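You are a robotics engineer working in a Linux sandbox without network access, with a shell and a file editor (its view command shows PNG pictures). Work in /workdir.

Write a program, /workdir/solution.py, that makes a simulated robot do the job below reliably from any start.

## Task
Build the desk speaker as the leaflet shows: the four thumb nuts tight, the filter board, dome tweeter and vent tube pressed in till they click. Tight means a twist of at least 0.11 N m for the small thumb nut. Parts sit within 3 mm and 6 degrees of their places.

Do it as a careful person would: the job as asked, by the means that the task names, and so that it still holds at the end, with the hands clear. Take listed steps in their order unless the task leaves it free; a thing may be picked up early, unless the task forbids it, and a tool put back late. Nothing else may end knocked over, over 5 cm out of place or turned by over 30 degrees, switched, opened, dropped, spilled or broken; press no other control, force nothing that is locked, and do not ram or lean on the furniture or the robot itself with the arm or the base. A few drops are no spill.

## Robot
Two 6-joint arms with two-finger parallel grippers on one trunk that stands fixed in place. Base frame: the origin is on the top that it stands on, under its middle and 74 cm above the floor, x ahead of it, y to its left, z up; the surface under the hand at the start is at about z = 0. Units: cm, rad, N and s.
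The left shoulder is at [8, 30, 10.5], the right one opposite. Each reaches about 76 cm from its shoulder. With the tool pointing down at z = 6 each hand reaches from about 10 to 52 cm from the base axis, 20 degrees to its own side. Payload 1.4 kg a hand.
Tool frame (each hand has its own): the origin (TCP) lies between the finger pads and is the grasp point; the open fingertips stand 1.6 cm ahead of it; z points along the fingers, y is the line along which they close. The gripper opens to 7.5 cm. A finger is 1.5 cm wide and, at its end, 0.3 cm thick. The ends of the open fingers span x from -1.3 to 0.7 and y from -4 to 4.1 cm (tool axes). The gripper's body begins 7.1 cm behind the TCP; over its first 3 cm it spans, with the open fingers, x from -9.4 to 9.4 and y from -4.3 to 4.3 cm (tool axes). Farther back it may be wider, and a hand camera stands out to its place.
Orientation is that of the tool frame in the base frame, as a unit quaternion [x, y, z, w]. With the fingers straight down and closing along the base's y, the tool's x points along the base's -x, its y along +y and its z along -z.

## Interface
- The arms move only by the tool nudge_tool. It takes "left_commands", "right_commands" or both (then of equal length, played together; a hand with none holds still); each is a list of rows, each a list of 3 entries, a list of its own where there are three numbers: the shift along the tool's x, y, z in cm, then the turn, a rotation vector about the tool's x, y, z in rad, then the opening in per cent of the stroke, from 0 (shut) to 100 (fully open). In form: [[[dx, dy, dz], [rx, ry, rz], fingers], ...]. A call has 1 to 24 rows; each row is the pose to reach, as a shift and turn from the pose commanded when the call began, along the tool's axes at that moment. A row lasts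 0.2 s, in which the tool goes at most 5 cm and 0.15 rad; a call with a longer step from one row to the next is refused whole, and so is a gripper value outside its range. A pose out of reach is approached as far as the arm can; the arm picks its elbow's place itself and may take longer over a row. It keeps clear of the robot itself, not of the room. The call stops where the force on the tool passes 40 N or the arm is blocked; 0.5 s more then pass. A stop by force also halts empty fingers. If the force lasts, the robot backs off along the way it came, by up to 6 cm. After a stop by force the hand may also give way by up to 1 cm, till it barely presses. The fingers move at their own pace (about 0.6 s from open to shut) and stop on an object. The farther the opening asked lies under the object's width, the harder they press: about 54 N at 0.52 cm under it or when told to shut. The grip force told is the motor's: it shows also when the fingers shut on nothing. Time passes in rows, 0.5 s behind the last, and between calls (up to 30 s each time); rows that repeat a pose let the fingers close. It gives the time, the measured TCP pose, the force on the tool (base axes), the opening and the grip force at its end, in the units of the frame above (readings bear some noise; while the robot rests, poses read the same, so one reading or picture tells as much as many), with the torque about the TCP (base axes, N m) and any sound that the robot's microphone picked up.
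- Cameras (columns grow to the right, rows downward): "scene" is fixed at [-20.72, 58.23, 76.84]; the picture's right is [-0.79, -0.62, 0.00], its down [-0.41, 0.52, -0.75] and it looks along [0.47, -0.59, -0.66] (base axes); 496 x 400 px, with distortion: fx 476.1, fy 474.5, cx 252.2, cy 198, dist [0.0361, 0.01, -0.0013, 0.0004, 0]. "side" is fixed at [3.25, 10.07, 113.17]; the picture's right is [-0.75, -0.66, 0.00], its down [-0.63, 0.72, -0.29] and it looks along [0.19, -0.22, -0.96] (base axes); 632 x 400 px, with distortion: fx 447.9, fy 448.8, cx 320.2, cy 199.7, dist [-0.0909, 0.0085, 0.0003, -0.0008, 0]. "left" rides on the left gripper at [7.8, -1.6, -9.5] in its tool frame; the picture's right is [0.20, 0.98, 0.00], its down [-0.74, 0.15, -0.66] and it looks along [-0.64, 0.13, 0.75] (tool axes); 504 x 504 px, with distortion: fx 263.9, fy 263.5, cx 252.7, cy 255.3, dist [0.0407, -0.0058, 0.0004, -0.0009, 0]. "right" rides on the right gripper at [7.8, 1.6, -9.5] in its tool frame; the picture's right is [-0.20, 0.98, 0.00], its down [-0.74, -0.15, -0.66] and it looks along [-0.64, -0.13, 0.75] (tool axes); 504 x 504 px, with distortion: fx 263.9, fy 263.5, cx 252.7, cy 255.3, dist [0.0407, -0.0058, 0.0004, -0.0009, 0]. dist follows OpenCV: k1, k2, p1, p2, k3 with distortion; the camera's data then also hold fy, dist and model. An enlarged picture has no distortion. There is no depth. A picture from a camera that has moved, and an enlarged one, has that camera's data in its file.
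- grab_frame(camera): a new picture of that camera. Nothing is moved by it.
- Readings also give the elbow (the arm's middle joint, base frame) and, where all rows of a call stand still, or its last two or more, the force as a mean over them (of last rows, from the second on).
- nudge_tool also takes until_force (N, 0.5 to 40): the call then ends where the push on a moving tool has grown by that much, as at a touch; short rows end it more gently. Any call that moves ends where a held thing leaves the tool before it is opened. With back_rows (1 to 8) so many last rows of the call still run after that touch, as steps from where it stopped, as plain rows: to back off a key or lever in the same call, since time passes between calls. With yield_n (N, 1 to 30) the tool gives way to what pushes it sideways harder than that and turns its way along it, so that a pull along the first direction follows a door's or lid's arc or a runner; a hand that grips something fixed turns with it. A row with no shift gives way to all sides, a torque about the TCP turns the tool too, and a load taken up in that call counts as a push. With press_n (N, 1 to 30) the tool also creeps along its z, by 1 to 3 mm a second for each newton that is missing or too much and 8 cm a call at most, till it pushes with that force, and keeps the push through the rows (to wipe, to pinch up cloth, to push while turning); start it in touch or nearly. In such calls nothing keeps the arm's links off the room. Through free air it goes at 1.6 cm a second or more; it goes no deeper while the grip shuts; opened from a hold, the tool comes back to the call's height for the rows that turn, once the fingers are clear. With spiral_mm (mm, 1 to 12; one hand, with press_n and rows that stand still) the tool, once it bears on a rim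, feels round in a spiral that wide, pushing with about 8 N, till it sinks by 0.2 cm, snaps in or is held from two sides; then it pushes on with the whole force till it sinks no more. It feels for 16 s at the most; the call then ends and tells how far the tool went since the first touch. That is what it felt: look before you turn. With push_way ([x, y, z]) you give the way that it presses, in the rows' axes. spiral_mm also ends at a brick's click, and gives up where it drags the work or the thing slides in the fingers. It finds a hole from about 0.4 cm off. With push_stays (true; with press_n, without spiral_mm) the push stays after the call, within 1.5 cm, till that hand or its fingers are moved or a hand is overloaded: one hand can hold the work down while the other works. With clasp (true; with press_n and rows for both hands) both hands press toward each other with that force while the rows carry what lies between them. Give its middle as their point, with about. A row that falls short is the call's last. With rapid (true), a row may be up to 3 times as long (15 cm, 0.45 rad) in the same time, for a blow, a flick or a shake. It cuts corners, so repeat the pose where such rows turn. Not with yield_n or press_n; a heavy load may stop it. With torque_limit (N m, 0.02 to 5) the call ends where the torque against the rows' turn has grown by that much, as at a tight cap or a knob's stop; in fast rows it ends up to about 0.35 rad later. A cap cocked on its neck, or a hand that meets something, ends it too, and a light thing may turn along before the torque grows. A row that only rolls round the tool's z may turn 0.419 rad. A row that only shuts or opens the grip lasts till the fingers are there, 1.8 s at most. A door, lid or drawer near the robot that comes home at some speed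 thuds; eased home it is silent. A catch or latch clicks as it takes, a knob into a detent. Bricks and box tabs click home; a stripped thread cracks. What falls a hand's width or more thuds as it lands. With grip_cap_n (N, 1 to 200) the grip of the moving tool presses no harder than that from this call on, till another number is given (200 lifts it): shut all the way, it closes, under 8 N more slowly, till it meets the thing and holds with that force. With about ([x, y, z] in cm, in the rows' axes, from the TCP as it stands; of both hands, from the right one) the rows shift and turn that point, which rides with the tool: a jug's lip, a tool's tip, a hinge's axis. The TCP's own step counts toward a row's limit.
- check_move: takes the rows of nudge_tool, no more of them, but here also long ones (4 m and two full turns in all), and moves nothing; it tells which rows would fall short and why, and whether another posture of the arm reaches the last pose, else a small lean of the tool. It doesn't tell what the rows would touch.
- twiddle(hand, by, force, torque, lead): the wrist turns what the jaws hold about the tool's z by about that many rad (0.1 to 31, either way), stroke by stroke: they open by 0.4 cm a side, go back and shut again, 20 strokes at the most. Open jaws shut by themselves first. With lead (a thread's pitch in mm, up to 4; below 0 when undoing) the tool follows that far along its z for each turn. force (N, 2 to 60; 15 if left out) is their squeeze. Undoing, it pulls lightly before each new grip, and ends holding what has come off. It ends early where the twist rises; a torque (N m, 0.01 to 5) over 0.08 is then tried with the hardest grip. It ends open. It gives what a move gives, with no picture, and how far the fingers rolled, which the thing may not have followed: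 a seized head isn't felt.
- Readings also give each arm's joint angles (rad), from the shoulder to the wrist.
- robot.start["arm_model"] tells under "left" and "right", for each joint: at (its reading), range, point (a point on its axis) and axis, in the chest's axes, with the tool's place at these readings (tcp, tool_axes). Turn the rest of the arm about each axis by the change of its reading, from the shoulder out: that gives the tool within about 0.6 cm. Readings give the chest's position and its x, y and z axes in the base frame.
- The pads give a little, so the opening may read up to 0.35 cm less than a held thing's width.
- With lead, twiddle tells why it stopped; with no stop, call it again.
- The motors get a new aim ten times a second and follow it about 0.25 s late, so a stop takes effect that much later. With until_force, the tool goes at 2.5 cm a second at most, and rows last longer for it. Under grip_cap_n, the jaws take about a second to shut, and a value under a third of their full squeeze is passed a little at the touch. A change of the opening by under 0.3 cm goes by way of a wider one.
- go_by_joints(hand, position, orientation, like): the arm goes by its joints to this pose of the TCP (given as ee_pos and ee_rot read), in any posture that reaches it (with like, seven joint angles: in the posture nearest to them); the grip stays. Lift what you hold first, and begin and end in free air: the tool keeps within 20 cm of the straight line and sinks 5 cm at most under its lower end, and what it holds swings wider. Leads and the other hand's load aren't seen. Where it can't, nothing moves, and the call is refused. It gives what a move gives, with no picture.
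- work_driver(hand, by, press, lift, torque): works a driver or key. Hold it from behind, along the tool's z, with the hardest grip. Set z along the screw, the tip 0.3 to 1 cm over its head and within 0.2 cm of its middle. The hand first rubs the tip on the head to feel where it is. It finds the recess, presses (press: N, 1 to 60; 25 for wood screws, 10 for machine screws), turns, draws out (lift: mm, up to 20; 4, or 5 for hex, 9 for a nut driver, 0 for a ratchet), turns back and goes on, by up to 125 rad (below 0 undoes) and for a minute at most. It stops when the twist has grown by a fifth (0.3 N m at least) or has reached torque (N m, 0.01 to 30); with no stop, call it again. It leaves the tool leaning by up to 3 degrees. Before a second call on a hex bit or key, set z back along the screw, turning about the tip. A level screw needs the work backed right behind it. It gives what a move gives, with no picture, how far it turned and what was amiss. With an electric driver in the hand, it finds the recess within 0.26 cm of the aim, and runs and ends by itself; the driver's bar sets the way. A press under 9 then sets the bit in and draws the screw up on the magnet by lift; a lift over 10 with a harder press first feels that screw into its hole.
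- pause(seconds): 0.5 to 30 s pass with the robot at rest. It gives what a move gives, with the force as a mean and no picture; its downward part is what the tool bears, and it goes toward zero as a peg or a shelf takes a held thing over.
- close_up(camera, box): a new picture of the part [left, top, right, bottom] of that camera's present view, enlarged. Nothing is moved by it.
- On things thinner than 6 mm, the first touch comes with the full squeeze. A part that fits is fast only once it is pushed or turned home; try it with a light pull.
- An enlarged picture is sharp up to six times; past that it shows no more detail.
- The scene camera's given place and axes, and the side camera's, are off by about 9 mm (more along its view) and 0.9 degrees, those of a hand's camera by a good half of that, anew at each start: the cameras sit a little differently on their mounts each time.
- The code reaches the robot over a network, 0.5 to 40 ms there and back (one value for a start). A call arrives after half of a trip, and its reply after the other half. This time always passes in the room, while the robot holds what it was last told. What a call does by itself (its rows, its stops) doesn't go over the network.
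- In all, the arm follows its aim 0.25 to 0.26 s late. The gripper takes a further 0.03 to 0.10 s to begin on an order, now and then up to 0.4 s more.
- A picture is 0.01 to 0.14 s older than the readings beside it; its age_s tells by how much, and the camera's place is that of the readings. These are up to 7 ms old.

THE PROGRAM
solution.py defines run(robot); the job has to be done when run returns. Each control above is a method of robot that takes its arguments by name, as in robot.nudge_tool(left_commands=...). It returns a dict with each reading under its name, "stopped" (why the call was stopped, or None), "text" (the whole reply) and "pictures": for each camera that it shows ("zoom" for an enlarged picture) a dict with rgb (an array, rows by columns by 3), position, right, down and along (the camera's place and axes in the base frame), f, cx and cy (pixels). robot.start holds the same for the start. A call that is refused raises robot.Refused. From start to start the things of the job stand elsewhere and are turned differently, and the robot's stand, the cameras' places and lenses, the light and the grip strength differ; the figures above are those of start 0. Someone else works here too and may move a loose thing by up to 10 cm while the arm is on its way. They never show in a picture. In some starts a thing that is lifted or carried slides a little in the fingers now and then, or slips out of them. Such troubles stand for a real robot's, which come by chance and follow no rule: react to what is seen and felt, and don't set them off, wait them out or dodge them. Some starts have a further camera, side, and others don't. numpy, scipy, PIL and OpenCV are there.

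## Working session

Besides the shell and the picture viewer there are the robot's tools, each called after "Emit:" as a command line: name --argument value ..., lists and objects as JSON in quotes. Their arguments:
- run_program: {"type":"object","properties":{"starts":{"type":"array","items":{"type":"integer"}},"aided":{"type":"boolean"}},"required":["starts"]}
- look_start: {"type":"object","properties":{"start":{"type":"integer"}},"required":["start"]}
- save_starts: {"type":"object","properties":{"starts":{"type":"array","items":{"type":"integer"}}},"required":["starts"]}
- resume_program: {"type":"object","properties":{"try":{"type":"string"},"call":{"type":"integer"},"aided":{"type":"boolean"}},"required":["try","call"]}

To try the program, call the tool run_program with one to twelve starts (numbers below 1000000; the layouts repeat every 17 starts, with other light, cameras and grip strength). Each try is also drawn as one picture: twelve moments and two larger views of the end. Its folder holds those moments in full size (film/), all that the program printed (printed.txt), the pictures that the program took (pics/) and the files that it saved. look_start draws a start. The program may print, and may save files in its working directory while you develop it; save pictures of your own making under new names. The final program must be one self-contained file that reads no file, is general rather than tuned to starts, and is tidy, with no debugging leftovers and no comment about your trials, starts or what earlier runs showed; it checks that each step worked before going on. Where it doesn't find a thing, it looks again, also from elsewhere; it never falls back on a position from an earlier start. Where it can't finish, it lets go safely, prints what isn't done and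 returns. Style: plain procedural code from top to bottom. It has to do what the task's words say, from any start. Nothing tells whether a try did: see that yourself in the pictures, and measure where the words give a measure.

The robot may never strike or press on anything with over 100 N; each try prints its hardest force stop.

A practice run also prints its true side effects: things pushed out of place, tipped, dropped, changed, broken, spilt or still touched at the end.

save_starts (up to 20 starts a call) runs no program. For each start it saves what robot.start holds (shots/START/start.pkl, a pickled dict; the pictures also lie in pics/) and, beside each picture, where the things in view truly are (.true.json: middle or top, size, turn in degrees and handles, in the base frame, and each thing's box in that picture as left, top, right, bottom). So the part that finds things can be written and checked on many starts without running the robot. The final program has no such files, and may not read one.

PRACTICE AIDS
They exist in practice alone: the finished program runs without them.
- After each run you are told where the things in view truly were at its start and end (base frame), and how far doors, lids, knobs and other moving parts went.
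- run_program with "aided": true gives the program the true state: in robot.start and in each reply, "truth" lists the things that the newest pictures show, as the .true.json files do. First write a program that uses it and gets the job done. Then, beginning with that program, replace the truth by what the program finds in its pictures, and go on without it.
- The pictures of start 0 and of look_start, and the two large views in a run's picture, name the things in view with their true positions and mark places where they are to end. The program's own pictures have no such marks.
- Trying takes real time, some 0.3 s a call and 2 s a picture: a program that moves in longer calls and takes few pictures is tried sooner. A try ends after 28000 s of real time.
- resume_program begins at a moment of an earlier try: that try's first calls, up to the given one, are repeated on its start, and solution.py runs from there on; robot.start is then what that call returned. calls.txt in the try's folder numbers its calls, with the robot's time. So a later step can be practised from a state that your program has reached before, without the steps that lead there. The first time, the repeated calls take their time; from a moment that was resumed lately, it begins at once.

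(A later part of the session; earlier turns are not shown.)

```bash
cd /workdir; cat src/0head.py src/1arm.py src/2shapes.py src/3est.py
```

```text
"""Builds the desk speaker: finds the parts with the hand cameras, then fits them in the leaflet's order."""
from itertools import islice

import cv2
import numpy as np
from scipy.ndimage import gaussian_filter1d, median_filter, minimum_filter1d
from scipy.spatial import ConvexHull
from scipy.spatial.transform import Rotation

W = {}  # All that is known of the robot and the bench during a run.


# ---------------------------------------------------------------- poses

def rx(a):
    return np.array([[1, 0, 0], [0, np.cos(a), -np.sin(a)], [0, np.sin(a), np.cos(a)]])


def ry(a):
    return np.array([[np.cos(a), 0, np.sin(a)], [0, 1, 0], [-np.sin(a), 0, np.cos(a)]])


def rz(a):
    return np.array([[np.cos(a), -np.sin(a), 0], [np.sin(a), np.cos(a), 0], [0, 0, 1]])


def pose(R, p=0):
    T = np.eye(4)
    T[:3, :3], T[:3, 3] = R, p
    return T


def at(x, y, z, yaw=0):
    return pose(rz(yaw), (x, y, z))


def inv(T):
    return pose(T[:3, :3].T, -T[:3, :3].T @ T[:3, 3])


def apply(T, points):
    return np.asarray(points) @ T[:3, :3].T + T[:3, 3]


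def twist(x):
    return pose(cv2.Rodrigues(np.array(x[3:], float))[0], x[:3])


def untwist(T):
    return np.r_[T[:3, 3], Rotation.from_matrix(T[:3, :3]).as_rotvec()]


def adjoint(T):
    R, (x, y, z) = T[:3, :3], T[:3, 3]
    A = np.zeros((6, 6))
    A[:3, :3], A[3:, 3:], A[:3, 3:] = R, R, np.array([[0, -z, y], [z, 0, -x], [-y, x, 0]]) @ R
    return A


def upright(T, z):
    return at(T[0, 3], T[1, 3], z, np.arctan2(T[1, 0] - T[0, 1], T[0, 0] + T[1, 1]))
# ---------------------------------------------------------------- the arms

HANDS = ("left", "right")
BASE = {"left": np.array([6.0, 30.0, 10.5]), "right": np.array([6.0, -30.0, 10.5])}
SIGN = {"left": np.array([-1.0, 1, 1, 1, 1, 1]), "right": np.array([1.0, 1, 1, 1, -1, -1])}
LOW = np.array([-2.583, -1.536, 0.42, -1.536, 0.035, -2.059])
HIGH = np.array([3.019, 2.059, 3.054, 1.536, 3.107, 2.059])
LINKS = np.array([(0, 0, 0), (2, 0, 0), (0, 0, 26.405), (24.5, 0, 6.0), (0, 0, -7.4), (0, 0, 0)])
AXES = np.eye(3)[[2, 1, 1, 1, 0, 2]]
ZERO = np.array([0, 0, 1, 1, 1, 0]) * np.pi / 2
DOWN = np.diag([-1.0, 1.0, -1.0])
FLANGE = pose(DOWN, (-4.4, 0, -16.63))


def chain(hand, q, errors=None):
    """Frames of the arm's foot, of its six joints and of the tool, each shifted and turned by its error."""
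    steps = [pose(turn(angle), link) for turn, angle, link in zip((rz, ry, ry, ry, rx, rz), SIGN[hand] * (q - ZERO), LINKS)]
    frames = [np.eye(4)]
    for k, step in enumerate([at(*BASE[hand]), *steps, FLANGE]):
        frames.append(frames[-1] @ step if errors is None else frames[-1] @ step @ twist(errors[k]))
    return np.array(frames[1:])


def joint_angles(hand, T):
    """Angles that bring the tool of a faultless arm to a pose; out of reach the elbow comes out straight."""
    wrist = T @ inv(FLANGE)
    x, y, z = wrist[:3, 3] - BASE[hand]
    yaw = np.arctan2(y, x)
    M = rz(-yaw) @ wrist[:3, :3]
    pitch = np.arctan2(M[0, 2], M[2, 2])
    out, up = np.hypot(x, y) - 2 + 7.4 * np.sin(pitch), z + 7.4 * np.cos(pitch)
    upper, fore = 26.405, np.hypot(24.5, 6.0)
    bend = np.arccos(np.clip((out ** 2 + up ** 2 - upper ** 2 - fore ** 2) / (2 * upper * fore), -1, 1))
    shoulder = np.arctan2(out, up) - np.arctan2(fore * np.sin(bend), upper + fore * np.cos(bend))
    elbow = bend + np.arctan2(6.0, 24.5)
    turns = [yaw, shoulder, elbow - np.pi / 2, pitch + np.pi / 2 - shoulder - elbow, -np.arcsin(np.clip(M[1, 2], -1, 1)), np.arctan2(M[1, 0], M[1, 1])]
    return SIGN[hand] * turns + ZERO


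def joint_room(q):
    return min((q - LOW).min(), (HIGH - q).min())


def camera_mount(hand):
    s = 1 if hand == "left" else -1
    axes = np.array([[0.2025 * s, -0.7385, -0.6431], [0.9792, 0.1528 * s, 0.1329 * s], [0, -0.6567, 0.7542]])
    return twist(untwist(pose(axes, (7.8, -1.62 * s, -9.48))))
# ---------------------------------------------------------------- shapes

# Colours as (lightness, red - green, blue - green) of the logarithms, with their spreads.
COLOURS = {
    "mat": ((-0.07, -0.205, -0.18), (0.3, 0.033, 0.033)),
    "oak": ((0.1, 0.21, -0.5), (0.45, 0.08, 0.12)),
    "walnut": ((-0.45, 0.28, -0.28), (0.42, 0.09, 0.09)),
    "pale": ((0.25, 0.19, -0.34), (0.38, 0.06, 0.08)),
    "ply": ((0.35, 0.13, -0.21), (0.38, 0.065, 0.085)),
    "black": ((-0.65, -0.01, -0.02), (0.4, 0.05, 0.055)),
    "hole": ((-1.1, 0.3, -0.35), (0.5, 0.2, 0.22)),
    "grey": ((0.1, -0.01, 0.01), (0.3, 0.035, 0.035)),
    "slate": ((-0.35, -0.04, -0.01), (0.42, 0.045, 0.055)),
    "green": ((-0.48, -0.5, -0.32), (0.3, 0.14, 0.09)),
    "blue": ((-0.2, -0.42, 0.48), (0.3, 0.12, 0.14)),
    "copper": ((-0.5, 0.46, -0.72), (0.42, 0.14, 0.35)),
    "yellow": ((0.0, 0.15, -0.82), (0.3, 0.06, 0.14)),
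    "brass": ((-0.3, 0.18, -1.0), (0.45, 0.1, 0.22)),
    "steel": ((0.15, 0.0, -0.03), (0.38, 0.05, 0.07)),
}
COLOUR_NAMES = list(COLOURS)
SIDES = (-1, 1)
CORNERS = [(a, b) for a in SIDES for b in SIDES]


def solid(points, colour, hole=False):
    """A convex piece; a hole is cut out of the pieces listed before it."""
    points = np.array(points, float)
    hull = ConvexHull(points)
    planes = hull.equations
    face, k = np.nonzero(hull.neighbors > np.arange(len(planes))[:, None])
    other = hull.neighbors[face, k]
    bent = np.sum(planes[face, :3] * planes[other, :3], 1) < 0.9999
    face, k, other = face[bent], k[bent], other[bent]
    return dict(points=points, ends=np.c_[hull.simplices[face, (k + 1) % 3], hull.simplices[face, (k + 2) % 3]],
                faces=np.stack([planes[face, :3], planes[other, :3]], 1), colour=COLOUR_NAMES.index(colour), hole=hole,
                planes=planes[np.unique(np.round(planes, 4) + 0.0, axis=0, return_index=True)[1]])


def box(xs, ys, zs, colour):
    return solid([(x, y, z) for x in xs for y in ys for z in zs], colour)


def circle(radius):
    sides = 32 if radius > 0.77 else 16
    angles = np.arange(sides) * 2 * np.pi / sides
    return np.c_[np.cos(angles), np.sin(angles)] * (1 + np.pi ** 2 / sides ** 2 / 3)


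def lathe(x, y, profile, colour, hole=False):
    """A round piece from its (radius, height) profile."""
    ring = circle(max(r for r, z in profile))
    return solid([(x + r * c, y + r * s, z) for r, z in profile for c, s in ring], colour, hole)


def bore(x, y, radius, zs, colour):
    return lathe(x, y, [(radius, z) for z in zs], colour, True)


def shape(*solids, turned=False):
    first = np.cumsum([0] + [len(s["points"]) for s in solids])
    points = np.vstack([s["points"] for s in solids])
    middle = (points.min(0) + points.max(0)) / 2
    return dict(points=points, ends=np.vstack([s["ends"] + n for s, n in zip(solids, first)]),
                faces=np.vstack([s["faces"] for s in solids]), planes=np.vstack([s["planes"] for s in solids]).astype(np.float32),
                starts=np.cumsum([0] + [len(s["planes"]) for s in solids])[:-1],
                colour=np.array([s["colour"] for s in solids]), hole=np.array([s["hole"] for s in solids]),
                lids=np.concatenate([s["hole"] & (np.abs(s["planes"][:, 2]) > 0.999) for s in solids]),
                turned=turned, middle=middle, radius=np.linalg.norm(points - middle, axis=1).max())


def cabinet_shape():
    pieces = [box((-11.5, 11.5), (-7, 7), (0, 1.2), "oak"), lathe(-4.6, 0, [(0.52, 1.2), (0.52, 2.4), (0.32, 3.2)], "pale")]
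    for k in SIDES:
        pieces += [box((-9.1, 9.1), (7 * k, 5.8 * k), (1.2, 7.2), "oak"), box((11.5 * k, 10.3 * k), (-4.6, 4.6), (1.2, 7.2), "oak"),
                   box((6.2 + 2.02 * k, 6.2 + 2.35 * k), (-3.15, 3.15), (1.2, 1.58), "hole"),
                   box((4.18, 8.22), (2.82 * k, 3.15 * k), (1.2, 1.58), "hole")]
    for a, b in CORNERS:
        pieces += [box((11.5 * a, 9.1 * a), (7 * b, 4.6 * b), (1.2, 7.2), "walnut"), bore(10.3 * a, 5.8 * b, 0.41, (5.3, 7.2), "hole"),
                   box((1.8 + 0.48 * a, 1.8 + 1.08 * a), (5.2 * b, 5.8 * b), (1.2, 6.95), "pale")]
    return shape(*pieces)


def brace_pieces(z):
    windows = [[(x, 2.6 * k + 1.52 * c, z + 2.6 + 1.52 * s) for x in (-0.45, 0.45) for c, s in circle(1.52)] for k in SIDES]
    return [box((-0.45, 0.45), (-5.75, 5.75), (z, z + 5.9), "ply")] + [solid(window, "ply", True) for window in windows]


def gripper_shape(hand, gap):
    half, side = gap / 2, 1 if hand == "right" else -1
    pieces = [box((0.68, -4), (side * (-half - 2.5), side * (3.3 - half)), (-6.2, -6.65), "black"),
              box((-0.6, -9.4), (-4.2, 4.2), (-7.1, -14), "black")]
    for k in SIDES:
        tip, knee, root = ([(x, k * (half + y), z) for x in (0.68, back) for y in (inner, outer)] for z, back, inner, outer in FINGER)
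        pieces += [solid(tip + knee, "black"), solid(knee + root, "black"),
                   box((0.68, -6.6), (k * (half + 0.52), k * (half + 2.5)), (-5.09, -5.9), "black")]
    return shape(*pieces)


# Sections of a finger: tool z, its back edge, and its inner and outer face beyond half the opening.
FINGER = ((1.6, -0.4, -0.045, 0.33), (-0.87, -2.69, 0.107, 0.736), (-5.09, -6.6, 0.368, 2.495))
HOLDER = [box((-2.5, -0.54), (-7.5, 7.5), (0, 1.75), "pale"), box((0.54, 8.5), (-7.5, 7.5), (0, 1.75), "pale"),
          box((-0.54, 0.54), (-7.5, 7.5), (0, 0.6), "pale")] + [bore(6, 1.8 * n, 0.42, (0.6, 1.75), "hole") for n in (-3, -1, 1, 3)]
SHAPES = {
    "mat": shape(box((-300, 300), (-300, 300), (-1, 0), "mat")),
    "cabinet": cabinet_shape(),
    "baffle": shape(box((-11.5, 11.5), (-7, 7), (0, 1.2), "oak"), bore(-4.6, 0, 4.04, (0, 1.2), "oak"),
                    bore(6.2, 2.7, 1.72, (0, 1.2), "oak"), bore(6.2, -3.4, 1.52, (0, 1.2), "oak"),
                    *[bore(10.3 * a, 5.8 * b, 0.42, (0, 1.2), "hole") for a, b in CORNERS],
                    *[lathe(-4.6 + 3.32 * a, 3.32 * b, [(0.225, 1.2), (0.225, 2.6)], "steel") for a, b in CORNERS]),
    "holder": shape(*HOLDER, *brace_pieces(0.6)),
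    "empty holder": shape(*HOLDER),
    "brace": shape(*brace_pieces(0)),
    "driver": shape(lathe(0, 0, [(3, 0), (3, 2)], "black"), lathe(0, 0, [(2.5, 2), (3.9, 3.62)], "black"),
                    lathe(0, 0, [(5.5, 3.62), (5.5, 4.02)], "black"), lathe(0, 0, [(1.1, 2.8), (3.245, 4.02)], "yellow", True),
                    lathe(0, 0, [(1.12, 2.8), (1.12, 5.6), (0.97, 6.15), (0.56, 6.57), (0.1, 6.72)], "copper"), turned=True),
    "board": shape(box((-2, 2), (-2.8, 2.8), (0, 0.6), "green"), box((-1.39, 1.39), (-2.29, -0.9), (0.6, 2.6), "blue"),
                   lathe(0, 1.1, [(1.4, 0.6), (1.4, 0.8)], "black"), lathe(0, 1.1, [(1.26, 0.8), (1.26, 2.4)], "copper"),
                   lathe(0, 1.1, [(1.4, 2.4), (1.4, 2.6)], "black")),
    "ring": shape(lathe(0, 0, [(2.6, 0), (2.7, 0.1), (2.7, 2.1), (2.6, 2.2)], "grey"), bore(0, 0, 0.6, (0, 2.2), "slate"), turned=True),
    "tweeter": shape(lathe(0, 0, [(1.7, 0), (1.7, 1.8)], "black"), lathe(0, 0, [(2.6, 1.8), (2.6, 2.6), (2.5, 2.7)], "black"),
                     lathe(0, 0, [(1.2, 2.1), (2, 2.7)], "black", True), lathe(0, 0, [(1.08, 2.1), (0.78, 2.35), (0.3, 2.5)], "slate"), turned=True),
    "tube": shape(lathe(0, 0, [(1.5, 0), (1.5, 3.6)], "slate"), lathe(0, 0, [(2, 3.6), (2, 4.4), (1.9, 4.5)], "slate"),
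                  lathe(0, 0, [(1.26, 3.98), (1.59, 4.5)], "slate", True), bore(0, 0, 1.26, (0, 4.03), "slate"), turned=True),
    "nut": shape(lathe(0, 0, [(0.555, 0), (0.555, 0.52)], "brass"),
                 lathe(0, 0, [(0.82, 0.52), (0.886, 0.585), (0.886, 1.335), (0.82, 1.4)], "brass"), bore(0, 0, 0.3, (0, 1.4), "brass"), turned=True),
    "dowel": shape(lathe(0, 0, [(0.285, 0), (0.39, 0.105), (0.39, 2.895), (0.285, 3)], "walnut"), turned=True),
}
# The mast between the arms, and what rides on the frame of each joint.
MAST = shape(lathe(0, 0, [(4.5, 0), (4.5, 10)], "slate"), lathe(0, 0, [(2.5, 10), (2.5, 40)], "slate"))
LIMBS = (shape(box((-4, 4), (-10, 10), (-10.5, -9.5), "black"), lathe(0, 0, [(4.5, -9.5), (4.5, 4)], "black")),
         shape(box((-4, 4), (-4, 4), (-4, 30), "steel")), shape(box((-4, 28), (-3.5, 3.5), (-1, 9.5), "steel")),
         shape(box((-4, 4), (-4, 4), (-11, 3.5), "black")), shape(box((-4, 4), (-4, 4), (-5, 3), "black")))
# ---------------------------------------------------------------- one Kalman filter for the arms' faults and the things' poses

ARM_STATES = 72
SLACK, OFFSET, SAG, PLAY, MOUNT = (np.arange(42 + 6 * k, 48 + 6 * k) for k in range(5))
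SLACK_SPREAD = np.array([0.04] * 3 + [0.0018] * 3)
ARM_SPREAD = np.r_[[0.2] * 3, [0.012] * 3, np.tile([0.1] * 3 + [0.006] * 3, 6), SLACK_SPREAD,
                   [0.045] * 6, [0.01] * 6, [0.003] * 6, 0.3, 0.3, 0.6, [0.007] * 3]
FIT_NOISE = np.diag(np.square([0.012] * 3 + [0.0012] * 3))
LINK_MASSES = np.array([0, 0.6, 1.0, 0.6, 0.5, 0.9])


def true_tool(hand, q):
    """Where the tool really is at these joint readings, and how that depends on the state."""
    frames, states = chain(hand, q), W[hand]["states"]
    centres = (frames[1:-1, :3, 3] + frames[2:, :3, 3]) / 2
    E = np.eye(48, ARM_STATES)
    for k, frame in enumerate(frames[1:-1]):
        lever, axis = LINK_MASSES[k:] @ (centres[k:] - frame[:3, 3]), frame[:3, :3] @ AXES[k]
        torque = (axis[1] * lever[0] - axis[0] * lever[1]) / 40
        E[6 * k + 9:6 * k + 12, [OFFSET[k], SAG[k], PLAY[k]]] = np.outer(AXES[k], (SIGN[hand][k], torque, W[hand]["play"][k]))
    frames = chain(hand, q, (E @ W["x"][states]).reshape(8, 6))
    back, J = inv(frames[-1]), np.zeros((6, len(W["x"])))
    J[:, states] = np.hstack([adjoint(back @ frame) for frame in frames]) @ E
    return frames[-1], J


def readings_for(hand, T):
    """The joint readings at which the tool really is at this pose."""
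    aim = T
    for _ in range(4):
        q = joint_angles(hand, aim) - W["x"][W[hand]["states"][OFFSET]]
        aim = aim @ inv(true_tool(hand, q)[0]) @ T
    return q


def placed(thing):
    """Pose of a hand, camera or thing in the base frame, and how that depends on the state."""
    if thing is None:
        return np.eye(4), np.zeros((6, len(W["x"])))
    if "q" in thing:
        return true_tool(thing["hand"], thing["q"])
    (T, J), slot = placed(thing["on"]), thing["slot"]
    offset = thing["T"] @ twist(W["x"][slot])
    J = adjoint(inv(offset)) @ J
    J[:, slot] += np.eye(6)
    return T @ offset, J


def where(thing):
    return placed(thing)[0]


def relative(viewer, thing):
    """Pose of a thing as seen from another, how that depends on the state, and its covariance."""
    (V, by_viewer), (T, by_thing) = placed(viewer), placed(thing)
    J = by_thing - adjoint(inv(T) @ V) @ by_viewer
    return inv(V) @ T, J, J @ W["P"] @ J.T + FIT_NOISE


def put(thing, on, T, spread):
    """Forgets a thing's pose and starts from this one, given in the frame of what it is on."""
    if "slot" not in thing:
        thing["slot"] = np.arange(6) + len(W["x"])
        W["x"], W["P"] = np.pad(W["x"], (0, 6)), np.pad(W["P"], (0, 6))
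    slot = thing["slot"]
    W["x"][slot], W["P"][slot], W["P"][:, slot] = 0, 0, 0
    thing.update(on=on, T=T)
    loosen(thing, spread)


def loosen(thing, spread):
    W["P"][np.ix_(thing["slot"], thing["slot"])] += np.diag(np.square(spread)) if np.ndim(spread) == 1 else spread


def fuse(camera, thing, T, information):
    """Iterated update with a fitted pose and the information of its edges."""
    x, P = W["x"], W["P"]
    for _ in range(3):
        expected, J, S = relative(camera, thing)
        W["x"] = x + P @ J.T @ np.linalg.solve(S, untwist(inv(expected) @ T) + J @ (W["x"] - x))
    P = P - P @ J.T @ np.linalg.solve(np.eye(6) + information @ S, information) @ J @ P
    W["P"] = (P + P.T) / 2


def read_arms(reply):
    for hand in HANDS:
        arm = W[hand]
        q = np.delete(np.array(reply[hand + "_joint angles"], float), 2)
        frames = chain(hand, q)
        J = np.array([np.cross(s * frame[:3, :3] @ axis, frames[-1, :3, 3] - frame[:3, 3]) for frame, axis, s in zip(frames[1:], AXES, SIGN[hand])])
        q = q + J @ np.linalg.solve(J.T @ J + 100 * np.eye(3), reply[hand + "_ee_pos"] - frames[-1, :3, 3])
        moved, slack = q - arm.get("q", q), arm["states"][SLACK]
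        kept = np.exp(-np.linalg.norm(moved) / 0.4)
        W["x"][slack] *= kept
        W["P"][slack] *= kept
        W["P"][:, slack] *= kept
        W["P"][slack, slack] += (1 - kept ** 2) * SLACK_SPREAD ** 2
        gap = reply[hand + "_finger_gap"]
        arm.update(q=q, play=np.clip(arm["play"] + moved * SIGN[hand] / 0.004, -1, 1), gap=gap)
        if abs(gap - arm.get("drawn", -1)) > 0.01:
            arm.update(shape=gripper_shape(hand, gap), drawn=gap)


def begin(robot):
    W.clear()
    W.update(robot=robot, x=np.zeros(2 * ARM_STATES), P=np.diag(np.tile(ARM_SPREAD, 2) ** 2), rng=np.random.default_rng(0),
             working=None, clicks=0, disturbed=False, views=[], unseen=np.ones(len(CELLS)), cameras={})
    for k, hand in enumerate(HANDS):
        W[hand] = dict(hand=hand, kind="gripper", states=np.arange(ARM_STATES) + k * ARM_STATES, play=np.zeros(6), opening=7.5, load=None)
        W["cameras"][hand] = dict(name=hand, on=W[hand], T=camera_mount(hand), slot=W[hand]["states"][MOUNT])
    for name, picture in robot.start["pictures"].items():
        if name not in HANDS:
            W["cameras"][name] = dict(name=name)
            axes = np.array([picture["right"], picture["down"], picture["along"]]).T
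            put(W["cameras"][name], None, twist(untwist(pose(axes, picture["position"]))), [0.6, 0.6, 1.2, 0.012, 0.012, 0.012])
        W["cameras"][name].update(balance=np.array([4.8, 0, 0]), trust=1e-4, focal=picture["f"], centre=(picture["cx"], picture["cy"]),
                                  size=np.array(picture["rgb"].shape[1::-1]))
    W["things"] = [dict(kind=kind, shape=SHAPES[kind], state="missing", failed=[]) for kind in PARTS]
    call("pause", seconds=0.5)
    for hand in HANDS:
        W[hand]["aimed"] = chain(hand, W[hand]["q"])[-1]
```

```bash
cd /workdir; cat src/4fit.py src/5see.py
```

```text
# ---------------------------------------------------------------- fitting a shape to a picture

def cast(scene, rays):
    """Depth, colour and index of what the camera's rays meet first; scene lists (shape, pose in the camera)."""
    depth, colour, which = np.full(len(rays), 1e4), np.zeros(len(rays), int), np.full(len(rays), -1)
    unit = rays / np.linalg.norm(rays, axis=1)[:, None]
    for n, (body, T) in enumerate(scene):
        centre = apply(T, body["middle"])
        near = np.nonzero(centre @ centre - np.maximum(unit @ centre, 0) ** 2 < body["radius"] ** 2)[0]
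        if not len(near):
            continue
        normals = body["planes"][:, :3]
        slope = (rays[near] @ T[:3, :3]).astype(np.float32) @ normals.T + np.float32(1e-9)
        t = -(normals @ inv(T)[:3, 3] + body["planes"][:, 3]).astype(np.float32) / slope
        enter = np.maximum.reduceat(np.where(slope < 0, t, -1e4), body["starts"], axis=1)
        leave = np.minimum.reduceat(np.where(slope > 0, t, 1e4), body["starts"], axis=1)
        tint = np.tile(body["colour"], (len(near), 1))
        for h in np.nonzero(body["hole"])[0]:
            first, last = enter[:, h:h + 1], leave[:, h:h + 1]
            inside = (first < last) & (enter[:, :h] > first - 0.01) & (enter[:, :h] < last) & ~body["hole"][:h]
            enter[:, :h] = np.where(inside, last + 0.005, enter[:, :h])
            tint[:, :h][inside] = body["colour"][h]
        enter[(enter >= leave) | (enter < 0) | body["hole"]] = 1e4
        nearest = np.arange(len(near)), enter.argmin(1)
        front = enter[nearest] < depth[near]
        depth[near[front]], colour[near[front]], which[near[front]] = enter[nearest][front], tint[nearest][front], n
    return depth, colour, which


def tones(rgb):
    v = np.log(np.asarray(rgb, np.float32) + 8)
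    return np.stack([v.mean(-1), v[..., 0] - v[..., 1], v[..., 2] - v[..., 1]], -1)


def likeness(image, colour):
    mean, spread = np.array(COLOURS[colour], np.float32)
    return 1 / (1 + np.sum(((image - mean) / spread) ** 2, -1) / 6) ** 3


def colour_map(view, colour):
    if colour not in view["maps"]:
        view["maps"][colour] = likeness(view["image"], colour)
    return view["maps"][colour]


def lookup(image, uv):
    return cv2.remap(image, np.ascontiguousarray(uv, np.float32), None, cv2.INTER_LINEAR)


def project(view, points):
    return points[..., :2] / np.maximum(points[..., 2:], 0.1) * view["focal"] + view["centre"]


def rays_of(view, uv):
    return np.c_[(uv - view["centre"]) / view["focal"], np.ones(len(uv))]


def in_view(view, uv, margin):
    return np.all((uv > margin) & (uv < view["size"] - 1 - margin), -1)


def flow(view, T, points):
    """Motion of the body's points in the picture for a small shift and turn of the body in its own axes."""
    p = apply(T, points)
    J = np.zeros((len(p), 2, 3))
    J[:, [0, 1], [0, 1]], J[:, :, 2] = view["focal"] / p[:, 2:], -view["focal"] * p[:, :2] / p[:, 2:] ** 2
    J = J @ T[:3, :3]
    return np.concatenate([J, np.cross(points[:, None], J)], 2)


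def outline(view, body, T, others, count):
    """Points on the visible edges of a body, their normals in the picture and the colours at both sides."""
    a, b = body["points"][body["ends"][:, 0]], body["points"][body["ends"][:, 1]]
    facing = np.einsum("ijk,ik->ij", body["faces"], inv(T)[:3, 3] - a) > 0
    edge = (facing[:, 0] != facing[:, 1]) | (np.sum(body["faces"][:, 0] * body["faces"][:, 1], 1) < 0.8)
    edge &= (apply(T, a)[:, 2] > 1) & (apply(T, b)[:, 2] > 1)
    a, b = a[edge], b[edge]
    along = project(view, apply(T, b)) - project(view, apply(T, a))
    length = np.minimum(np.linalg.norm(along, axis=1), 1200) + 1e-6
    marks = np.arange(0.5, length.sum(), max(2.0, length.sum() / count))
    k = np.searchsorted(np.cumsum(length), marks)
    points = a[k] + ((np.cumsum(length)[k] - marks) / length[k])[:, None] * (b - a)[k]
    z, uv = apply(T, points)[:, 2], project(view, apply(T, points))
    normal = along[k, ::-1] * [1, -1] / (np.linalg.norm(along[k], axis=1)[:, None] + 1e-9)
    scene = [(body, T)] + others
    keep = np.nonzero(in_view(view, uv, 5))[0]
    keep = keep[cast(scene, rays_of(view, uv[keep]))[0] > z[keep] - 0.06]
    beside = np.vstack([uv[keep] - 2 * normal[keep], uv[keep] + 2 * normal[keep]])
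    depth, colour, which = (v.reshape(2, -1) for v in cast(scene, rays_of(view, beside)))
    z, step = z[keep], 2 * z[keep] / view["focal"][0]
    shows = (colour[0] != colour[1]) | (np.abs(np.sum(z / depth, 0) - 2) * z > 0.5 * step)
    good = shows & np.any(which == 0, 0) & np.all((which == 0) | (depth > z - 3 * step), 0)
    return points[keep[good]], uv[keep[good]], normal[keep[good]], colour[:, good]


def colour_scores(view, body, T, others, shifts, reach):
    """How well the colours at both sides of the edges agree, for each small change of the pose."""
    points, uv, normal, _ = outline(view, body, T, others, 500)
    if len(uv) < 8:
        return np.full(len(shifts), -4.0)
    probes = np.vstack([uv - reach * normal, uv + reach * normal])
    colours = cast([(body, T)] + others, rays_of(view, probes))[1]
    J = np.tile(flow(view, T, points), (2, 1, 1)).astype(np.float32)
    places = probes.astype(np.float32) + np.einsum("nia,ka->kni", J, shifts.astype(np.float32), optimize=True)
    scores = [np.log(0.03 + lookup(colour_map(view, COLOUR_NAMES[c]), places[:, colours == c])).sum(1) for c in np.unique(colours)]
    return sum(scores) / len(probes)


def blur_of(view, body, T, cov):
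    """By how many pixels the body may be off."""
    J = flow(view, T, body["middle"] + np.vstack([np.eye(3), -np.eye(3)]) * body["radius"] * 0.3)
    return np.sqrt(np.median(np.einsum("nia,ab,nib->n", J, cov, J)))


def search(view, body, T, cov, others):
    """Coarse pose, by drawing poses ever closer round those whose colours agree best."""
    x, spread, weights = np.zeros(6), cov, np.linspace(1, 0.05, 25) ** 2
    scale = view["focal"][0] / max(apply(T, body["middle"])[2], 3)
    for turn in range(6):
        shifts = W["rng"].standard_normal((1500 if turn < 2 else 500, 6)) @ np.linalg.cholesky(spread).T
        reach = np.clip(0.4 * blur_of(view, body, T, spread), 2, max(2, min(0.45, body["radius"] / 6) * scale))
        draws = x + shifts
        scores = 60 * colour_scores(view, body, T @ twist(x), others, shifts, reach) - 0.5 * np.sum(draws @ np.linalg.inv(cov) * draws, 1)
        best = draws[np.argsort(-scores)[:25]]
        x, spread = weights @ best / weights.sum(), 0.8 * np.cov(best.T, aweights=weights) + 0.12 * spread
    return T @ twist(x)


def edge_candidates(view, uv, normal, colours):
    """Offsets along each normal where an edge shows, and how much it looks like the expected one."""
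    line = uv[:, None] + np.arange(-13, 14)[None, :, None] * normal[:, None]
    rgb = sum(lookup(view["smooth"], line + k * normal[:, None, ::-1] * [1, -1]) for k in (-1, 0, 1)) / 3
    profile, change = tones(rgb) - view["balance"], rgb[:, 4:-2] - rgb[:, 2:-4]
    step = np.sqrt(change.mean(2) ** 2 + 2 * (change[..., 0] - change[..., 1]) ** 2 + (change[..., 2] - change[..., 1]) ** 2)
    power = 1 / (1 + (0.08 * (rgb[:, 3:-3].mean(2) + 25) / (step + 1e-6)) ** 2)
    for side, beside in zip(colours, (profile[:, :-6], profile[:, 6:])):
        for c in np.unique(side):
            power[side == c] *= 0.1 + likeness(beside[side == c], COLOUR_NAMES[c]) ** 0.5
    before, middle, after = step[:, :-2], step[:, 1:-1], step[:, 2:]
    peak = (middle >= before) & (middle > after)
    offsets = np.arange(-9, 10) + 0.5 * (before - after) / np.minimum(before - 2 * middle + after, -1e-6)
    return np.where(peak, offsets, 99), power[:, 1:-1] * peak


def refine(view, body, T, prior, cov, others):
    """Gauss-Newton fit of the edges. Returns the pose, its information and the share of the edges found."""
    belief = np.linalg.inv(cov)
    for span in (9, 5, 3, 2):
        points, uv, normal, colours = outline(view, body, T, others, 1600)
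        if len(uv) < 8:
            return T, np.zeros((6, 6)), 0.0
        offsets, power = edge_candidates(view, uv, normal, colours)
        J = np.einsum("ni,nia->na", normal, flow(view, T, points)) * [1, 1, 1, 1, 1, not body["turned"]]
        x, gap = np.zeros(6), untwist(inv(prior) @ T)
        for width in np.geomspace(span, span / 2, 4):
            error = offsets - (J @ x)[:, None]
            weight = power / (1 + (error / width) ** 2) ** 2
            chosen = np.arange(len(uv)), weight.argmax(1)
            w = weight[chosen] * min(1, 40 / (weight[chosen].sum() + 1e-9)) / max(0.7, width / 2) ** 2
            information = (J.T * w) @ J
            x = x + np.linalg.solve(information + belief, J.T @ (w * error[chosen]) - belief @ (gap + x))
        T = T @ twist(x)
    return T, information, float(np.mean(weight[chosen] > 0.12))


def agreement(view, body, T, others):
    """The share of a body that is in sight, how many pixels that is, and the share of them in the body's colours."""
    corners = apply(T, body["points"])
    if corners[:, 2].max() < 2:
        return 0, 0, 0
    corners = project(view, corners[corners[:, 2] > 1])
    low, high = np.clip(corners.min(0), -300, 800), np.clip(corners.max(0), -300, 800)
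    uv = np.stack(np.meshgrid(*np.linspace(low, high, 24).T), -1).reshape(-1, 2)
    uv = uv[cast([(body, T)], rays_of(view, uv))[2] == 0]
    _, colours, which = cast([(body, T)] + others, rays_of(view, uv))
    seen = (which == 0) & in_view(view, uv, 2)
    if not seen.any():
        return 0, 0, 0
    pixels, colours, matches = lookup(view["image"], uv[None, seen])[0], colours[seen], 0
    for c in np.unique(colours):
        matches += np.sum(likeness(pixels[colours == c], COLOUR_NAMES[c]) > np.maximum(0.04, likeness(pixels[colours == c], "mat")))
    return seen.mean(), seen.sum() * np.prod(high - low) / 23 ** 2, matches / seen.sum()
# ---------------------------------------------------------------- looking at things and finding them

PARTS = ["cabinet", "baffle", "holder", "driver", "brace", "ring", "tweeter", "tube", "board"] + ["nut"] * 4 + ["dowel"] * 4
LANDMARKS = ("cabinet", "baffle", "holder", "driver")
# The colour that gives a thing away: its name, the size of the patch and how high that lies.
MARKS = {"cabinet": ("oak", 12, 4), "baffle": ("oak", 11, 2), "holder": ("pale", 8, 1.8), "driver": ("yellow", 5, 4), "brace": ("ply", 4, 1),
         "ring": ("grey", 4, 2), "tweeter": ("black", 4, 2.3), "tube": ("slate", 3, 3), "board": ("blue", 1.8, 2), "nut": ("brass", 1.5, 1),
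         "dowel": ("walnut", 0.8, 1.5)}
# How often a thing looks the same in one turn about its z; 0 for round things.
SYMMETRY = {"cabinet": 1, "baffle": 1, "holder": 1, "driver": 4, "brace": 2, "board": 1, "ring": 0, "tweeter": 0, "tube": 0, "nut": 0, "dowel": 0}
GRID_X, GRID_Y = np.arange(-25.0, 100), np.arange(-85.0, 100)
CELLS = np.stack(np.meshgrid(GRID_X, GRID_Y, [0.0], indexing="ij"), -1).reshape(-1, 3)


def known(*states):
    return [thing for thing in W["things"] if thing["state"] in (states or ("loose", "held", "fitted"))]


def one(kind):
    return next(thing for thing in W["things"] if thing["kind"] == kind)


def work():
    """The piece of the speaker that shows best from above."""
    return one("baffle") if one("baffle")["state"] == "fitted" else one("cabinet")


def limbs(hand):
    frames = chain(hand, W[hand]["q"] + W["x"][W[hand]["states"][OFFSET]])
    return list(zip(LIMBS, frames[[0, 2, 3, 4, 5]]))


def scene_of(view, skip=None):
    back = inv(where(view["camera"]))
    bodies = [(SHAPES["mat"], np.eye(4)), (MAST, np.eye(4))] + limbs("left") + limbs("right")
    bodies += [(thing["shape"], where(thing)) for thing in [W["left"], W["right"]] + known() if thing is not skip]
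    return [(body, back @ T) for body, T in bodies]


def develop(name, picture):
    """Takes out a picture's distortion and colour cast; the green mat is the reference."""
    camera, rgb = W["cameras"][name], picture["rgb"]
    focal, centre = np.array([picture["f"], picture.get("fy", picture["f"])]), np.array([picture["cx"], picture["cy"]])
    if picture.get("dist") is not None:
        K = np.array([[focal[0], 0, centre[0]], [0, focal[1], centre[1]], [0, 0, 1]])
        maps = cv2.initUndistortRectifyMap(K, np.array(picture["dist"], float), None, K, rgb.shape[1::-1], cv2.CV_32FC1)
        rgb = cv2.remap(rgb, *maps, cv2.INTER_LINEAR, borderMode=cv2.BORDER_REPLICATE)
    smooth = cv2.GaussianBlur(rgb.astype(np.float32), (0, 0), 0.7)
    image = tones(smooth)
    green = image[(np.abs(image[..., 1] + 0.205) < 0.11) & (np.abs(image[..., 2] + 0.18) < 0.1)]
    weight = len(green) / image[..., 0].size * min(1, 264 / focal[0]) ** 2
    if len(green) > 200:
        camera["balance"] += (np.median(green, 0) - COLOURS["mat"][0] - camera["balance"]) * weight / (weight + camera["trust"])
        camera["trust"] = min(1.0, camera["trust"] + weight)
    return dict(camera=camera, smooth=smooth, image=(image - camera["balance"]).astype(np.float32), balance=camera["balance"].copy(),
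                pic=DEV["pics"],  #DEV
                focal=focal, centre=centre, size=np.array(rgb.shape[1::-1]), maps={})


def snap(name, points=None):
    """A new picture from a camera, enlarged round these points of the base frame if there are any."""
    if points is None:
        return develop(name, call("grab_frame", camera=name)["pictures"][name])
    camera = W["cameras"][name]
    uv, size = project(camera, apply(inv(where(camera)), points)), camera["size"]
    half = np.clip(np.ptp(uv, axis=0).max() / 2 + 12, 45, size.min() / 2 - 1)
    middle = np.clip((uv.min(0) + uv.max(0)) / 2, half, size - half - 1)
    return develop(name, call("close_up", camera=name, box=np.r_[middle - half, middle + half].tolist())["pictures"]["zoom"])


def around(thing, margin):
    """Corners of a box round a thing."""
    points = apply(where(thing), thing["shape"]["points"])
    return np.stack(np.meshgrid(*np.c_[points.min(0) - margin, points.max(0) + margin]), -1).reshape(-1, 3)


def bolt_turn(view, T, others):
    """How far the driver is turned from a pose, by the light that comes through its four bolt holes; None if they don't show."""
    angles = np.radians(np.arange(45, 405, 0.25))
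    points = apply(T, np.c_[4.7 * np.cos(angles), 4.7 * np.sin(angles), np.full(len(angles), 3.82)])
    uv = project(view, points)
    depth, _, which = cast([(SHAPES["driver"], T)] + others, rays_of(view, uv))
    clear = minimum_filter1d((which == 0) & (depth > points[:, 2] - 0.6) & in_view(view, uv, 3), 21, mode="wrap")
    ring = lookup(view["image"], uv[None])[0]
    light = (ring - median_filter(ring, (101, 1), mode="wrap")) * (1, 2, 2)
    light = np.where(light[:, 0] > -0.03, np.minimum(np.linalg.norm(light, axis=1), 0.35), 0) * clear
    folded = gaussian_filter1d(light.reshape(4, -1).sum(0), 5, mode="wrap")
    peak = folded.argmax()
    folded = np.roll(folded, 180 - peak) - np.median(folded)
    note("bolts", peak / 4, folded[180], np.delete(folded, np.s_[150:211]).max(), view["focal"][0] / points[0, 2])  #DEV
    if view["focal"][0] < 7 * points[0, 2] or folded[180] < max(0.15, 1.5 * np.delete(folded, np.s_[150:211]).max()):
        return None
    offset = np.average(np.arange(-20, 21), weights=np.maximum(folded[160:201] - 0.3 * folded[180], 0))
    return np.radians(((peak + offset) / 4 + 45) % 90 - 45)


def best_fit(view, thing, others, T, cov, enough, gate):
    """Share of the edges found, pose, information and share of right colours of the best fit near a pose."""
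    body, best = thing["shape"], (0, T, None, 0)
    blur = blur_of(view, body, T, cov)
    for attempt in range(3 if blur > 4 else 2):
        start = search(view, body, T, 2 * cov, others) if blur > 4 or attempt else T
        fitted, information, share = refine(view, body, start, T, cov, others)
        change, colours = untwist(inv(T) @ fitted), agreement(view, body, fitted, others)[2]
        if change @ np.linalg.solve(cov, change) < gate and colours > 0.5 and share > best[0]:
            best = share, fitted, information, colours
        if best[0] > enough + 0.15 * (blur > 8):
            break
    note_fit(view, thing, T, best, blur, cov, others)  #DEV
    return best


def accept(view, thing, fit, others):
    _, T, information, _ = fit
    turn = bolt_turn(view, T, others) if thing["kind"] == "driver" else None
    if turn is not None:
        note("bolt turn", np.degrees(turn))  #DEV
        loosen(thing, [0, 0, 0, 0, 0, abs(turn) if abs(turn) > 0.025 else 0])
        T, information = T @ at(0, 0, 0, turn), information + np.diag([0, 0, 0, 0, 0, 0.006 ** -2])
    fuse(view["camera"], thing, T, information)


def resting(T, sideways, yaw, height=0.02, lean=0.002):
    """Covariance, in a thing's own axes, of a thing that rests on the bench."""
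    A = adjoint(pose(T[:3, :3].T))
    return A @ np.diag(np.square([sideways, sideways, height, lean, lean, yaw])) @ A.T


def sight(view, thing, least=0.4, shifts=(0,)):
    """Fits a thing where it is expected, or shifted by about so many cm.

    True if it is there, False if it plainly isn't, None if the picture can't tell."""
    others, (T, _, cov) = scene_of(view, thing), relative(view["camera"], thing)
    part, pixels, match = agreement(view, thing["shape"], T, others)
    if pixels < 40 or part < 0.25 and pixels < 5000:
        return None
    for shift in shifts if part > 0.5 or pixels > 12000 else shifts[:1]:
        slack, far = resting(where(thing), shift, min(0.3, 0.15 * shift), 0, 0), shift > 0.5
        fit = best_fit(view, thing, others, T, cov + slack, least + 0.1 + 0.1 * far, 20 if far else 45)
        if fit[0] > least + 0.12 * far and fit[3] > 0.75 * far:
            if shift:
                loosen(one("cabinet") if thing["state"] == "fitted" else thing, slack)
            if far and np.linalg.norm(fit[1][:3, 3] - T[:3, 3]) > 1.2:
                note("MOVED", thing["kind"], untwist(inv(T) @ fit[1]))  #DEV
                W["disturbed"] = True
            accept(view, thing, fit, others)
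            return True
    return False if match < 0.35 and part > 0.6 and pixels > 80 else None


def ways_to_rest(kind):
    return [at(0, 0, {"baffle": 0.8, "brace": 0.6}.get(kind, 0))]


def unexplained(view):
    """Mask of the pixels in which nothing known stands before the bench."""
    columns, rows = (np.arange(1.5, n, 4) for n in view["size"])
    which = cast(scene_of(view), rays_of(view, np.stack(np.meshgrid(columns, rows), -1).reshape(-1, 2)))[2]
    return cv2.resize((which == 0).reshape(len(rows), -1).astype(np.float32), tuple(view["size"].tolist()))


def spots_of(view, kind, free):
    """Places on the bench where the picture shows a patch of the thing's colour."""
    colour, size, height = MARKS[kind]
    step, camera = size / 4, where(view["camera"])
    grid = np.stack(np.meshgrid(np.arange(-18, 92, step), np.arange(-75, 90, step), [height], indexing="ij"), -1)[:, :, 0]
    seen = apply(inv(camera), grid)
    uv = project(view, seen)
    sharp = (seen[..., 2] > 4) & (view["focal"][0] * size > (4 if size < 2 else 14) * seen[..., 2]) & (camera[2, 3] > 0.25 * seen[..., 2])
    patch = np.minimum(1, 3 * lookup(colour_map(view, colour) * (colour_map(view, "mat") < 0.15) * free, uv)) * sharp
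    mat = cv2.blur(lookup(colour_map(view, "mat"), uv), (13, 13))
    score, spots = (cv2.blur(patch, (4, 4)) - 0.8 * cv2.blur(patch, (13, 13))) * (mat > 0.08), []
    while len(spots) < 6 and score.max() > 0.22:
        i, j = np.unravel_index(score.argmax(), score.shape)
        spots.append(grid[i, j])
        score[np.linalg.norm(grid - grid[i, j], axis=2) < max(1.1 * size, 2.5)] = 0
    return spots


def discover(view, thing, spot):
    """Tries whether a missing thing lies at a spot, in each way and turn."""
    kind, body, others = thing["kind"], thing["shape"], scene_of(view)
    back, size, trials = inv(where(view["camera"])), MARKS[kind][1], []
    propped = (0.6, 0.05) if kind == "baffle" else ()
    steps = np.linspace(-1, 1, 15) * max(0.6 * size, 1.6)
    shifts = np.stack(np.meshgrid(steps, steps, [0.0]), -1).reshape(-1, 3)
    reach = max(2, min(0.6, body["radius"] / 6) * view["focal"][0] / apply(back, spot)[2])
    for rest in ways_to_rest(kind):
        folds = 1 if abs(rest[2, 2]) < 0.99 else 0 if body["turned"] else SYMMETRY[kind]
        for yaw in np.arange(0, 2 * np.pi / folds - 0.01, np.pi / 10) if folds else [0]:
            T = at(spot[0], spot[1], 0, yaw) @ rest
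            scores = colour_scores(view, body, back @ T, others, np.c_[shifts @ T[:3, :3], 0 * shifts], reach)
            trials.append((scores.max(), at(*shifts[scores.argmax()]) @ T))
    best = (0, None, None)
    for score, T in sorted(trials, key=lambda trial: -trial[0])[:3]:
        put(thing, None, T, resting(T, max(0.1 * size, 0.35), 0.15, *propped))
        expected, _, cov = relative(view["camera"], thing)
        start = search(view, body, expected, resting(T, max(0.1 * size, 0.35), 0.15, *propped) + 0.05 * cov, others)
        fitted, information, share = refine(view, body, start, expected, cov, others)
        part, pixels, match = agreement(view, body, fitted, others)
        note("try", view["camera"]["name"], kind, T[:2, 3], f"score {score:.2f} share {share:.2f} part {part:.2f} px {pixels:.0f} match {match:.2f}")  #DEV
        change = untwist(inv(expected) @ fitted)
        if part > 0.55 and pixels > 50 and match > 0.75 and share > best[0] and change @ np.linalg.solve(cov, change) < 30:
            best = share, fitted, information
    if best[0] < 0.5:
        return False
    T = inv(back) @ best[1]
    rest = max(ways_to_rest(kind), key=lambda way: way[2, :3] @ T[2, :3])
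    T = upright(T @ inv(rest), 0) @ rest
    for other in known():
        if other["kind"] == kind and np.linalg.norm(where(other)[:3, 3] - T[:3, 3]) < 1 + 3 * doubt(view["camera"], other):
            return False
    put(thing, None, T, resting(T, 6, 0.5, *propped))
    fuse(view["camera"], thing, *refine(view, body, best[1], *relative(view["camera"], thing)[::2], others)[:2])
    thing["state"] = "loose"
    note_found(thing)  #DEV
    if kind == "holder" and one("brace")["state"] == "missing":
        thing["shape"], one("brace")["state"] = SHAPES["empty holder"], "loose"
        put(one("brace"), thing, at(0, 0, 0.6), [0.06, 0.4, 0.05, 0.003, 0.02, 0.01])
    return True


def lose(thing):
    note("lost", thing["kind"], where(thing)[:3, 3])  #DEV
    W["unseen"] = np.maximum(W["unseen"], np.where(np.linalg.norm(CELLS - where(thing)[:3, 3], axis=1) < 14, 6, 0.3))
    thing["state"] = "missing"


def doubt(viewer, thing):
    """By how many cm a thing may be off, as seen from a camera or hand."""
    return np.sqrt(np.trace(relative(viewer, thing)[2][:3, :3]))


def observe(view, kinds=PARTS):
    """Checks the loose things in a picture, looks for the missing ones and notes what it shows of the bench."""
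    for thing in [work() if thing["kind"] == "cabinet" else thing for thing in known("loose") if thing["kind"] in kinds]:
        unsure, big = doubt(view["camera"], thing), thing["kind"] in LANDMARKS
        if unsure < 0.7 * thing["shape"]["radius"] and sight(view, thing, 0.45, (0, 4) if big else (0,)) is False and unsure < 1:
            W["disturbed"] |= big
            if thing is not work() or not known("fitted"):
                lose(thing)
    free, back = unexplained(view), inv(where(view["camera"]))
    for kind in dict.fromkeys(thing["kind"] for thing in known("missing") if thing["kind"] in kinds):
        if kind == "brace" and one("holder")["state"] == "missing":
            continue
        for spot in spots_of(view, kind, free):
            thing = next((thing for thing in known("missing") if thing["kind"] == kind), None)
            if thing and lookup(free, project(view, apply(back, spot))[None, None]) > 0.3 and discover(view, thing, spot):
                free = unexplained(view)
    note_bench(view, free)


def note_bench(view, free):
    """Keeps where a picture shows the mat and where something white, as the wall and the leaflet are."""
    image, camera = view["image"], dict(view["camera"])
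    if camera["on"] is not None:
        camera["on"] = dict(hand=camera["name"], q=camera["on"]["q"])
    white = ((image[..., 0] > 0.15) & (np.abs(image[..., 1]) < 0.09) & (np.abs(image[..., 2]) < 0.13)).astype(np.float32)
    mat = (cv2.blur((colour_map(view, "mat") > 0.08).astype(np.float32), (5, 5)) > 0.85).astype(np.float32)
    masks = np.dstack([mat, cv2.blur(white, (15, 15)) > 0.4, free > 0.9]).astype(np.uint8)
    W["views"] = W["views"][:30] + [dict(camera=camera, masks=masks, focal=view["focal"], centre=view["centre"])]
    seen = apply(inv(where(camera)), CELLS)
    scale = view["focal"][0] / np.linalg.norm(seen, axis=1) * (seen[:, 2] > 1) * in_view(view, project(view, seen), 0)
    if camera["on"] is not None:
        W["unseen"] *= 1 - np.interp(scale, (2, 6), (0, 1)) * np.where(masks_at(W["views"][-1], seen)[:, 2], 0.8, 0.3)
    map_bench()


def masks_at(view, seen):
    return lookup(view["masks"], project(view, seen)[None])[0] * (seen[:, 2:] > 1)


def map_bench():
    """Works out which cells are bare mat, and how high the white obstacles can be."""
    votes, height = np.zeros((len(CELLS), 3)), np.full(len(CELLS), 45.0)
    for view in W["views"]:
        back = inv(where(view["camera"]))
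        masks = masks_at(view, apply(back, CELLS))
        votes += masks * masks[:, 2:]
        for z in (2, 4, 7, 10, 14, 18, 24, 30):
            height = np.where(masks_at(view, apply(back, CELLS + (0, 0, z)))[:, 0], np.minimum(height, z), height)
    grid = (len(GRID_X), len(GRID_Y))
    W["bare"] = votes[:, 0] > 0.3 * votes[:, 2]
    white = ((votes[:, 1] > 0.45 * votes[:, 2]) & ~W["bare"]).astype(np.uint8).reshape(grid)
    white = cv2.morphologyEx(cv2.morphologyEx(white, cv2.MORPH_OPEN, np.ones((3, 3))), cv2.MORPH_CLOSE, np.ones((15, 15)))
    tall = cv2.morphologyEx((white * (~W["bare"] * height).reshape(grid)).astype(np.float32), cv2.MORPH_OPEN, np.ones((5, 5)))
    W["tall"] = cv2.dilate(tall, np.ones((11, 11)))
    outside, inside = (cv2.distanceTransform(mask.astype(np.uint8), cv2.DIST_L2, 5) for mask in (tall < 5, tall >= 5))
    W["to tall"] = outside - inside
    W["sighted"] = votes[:, 2] > 0
```

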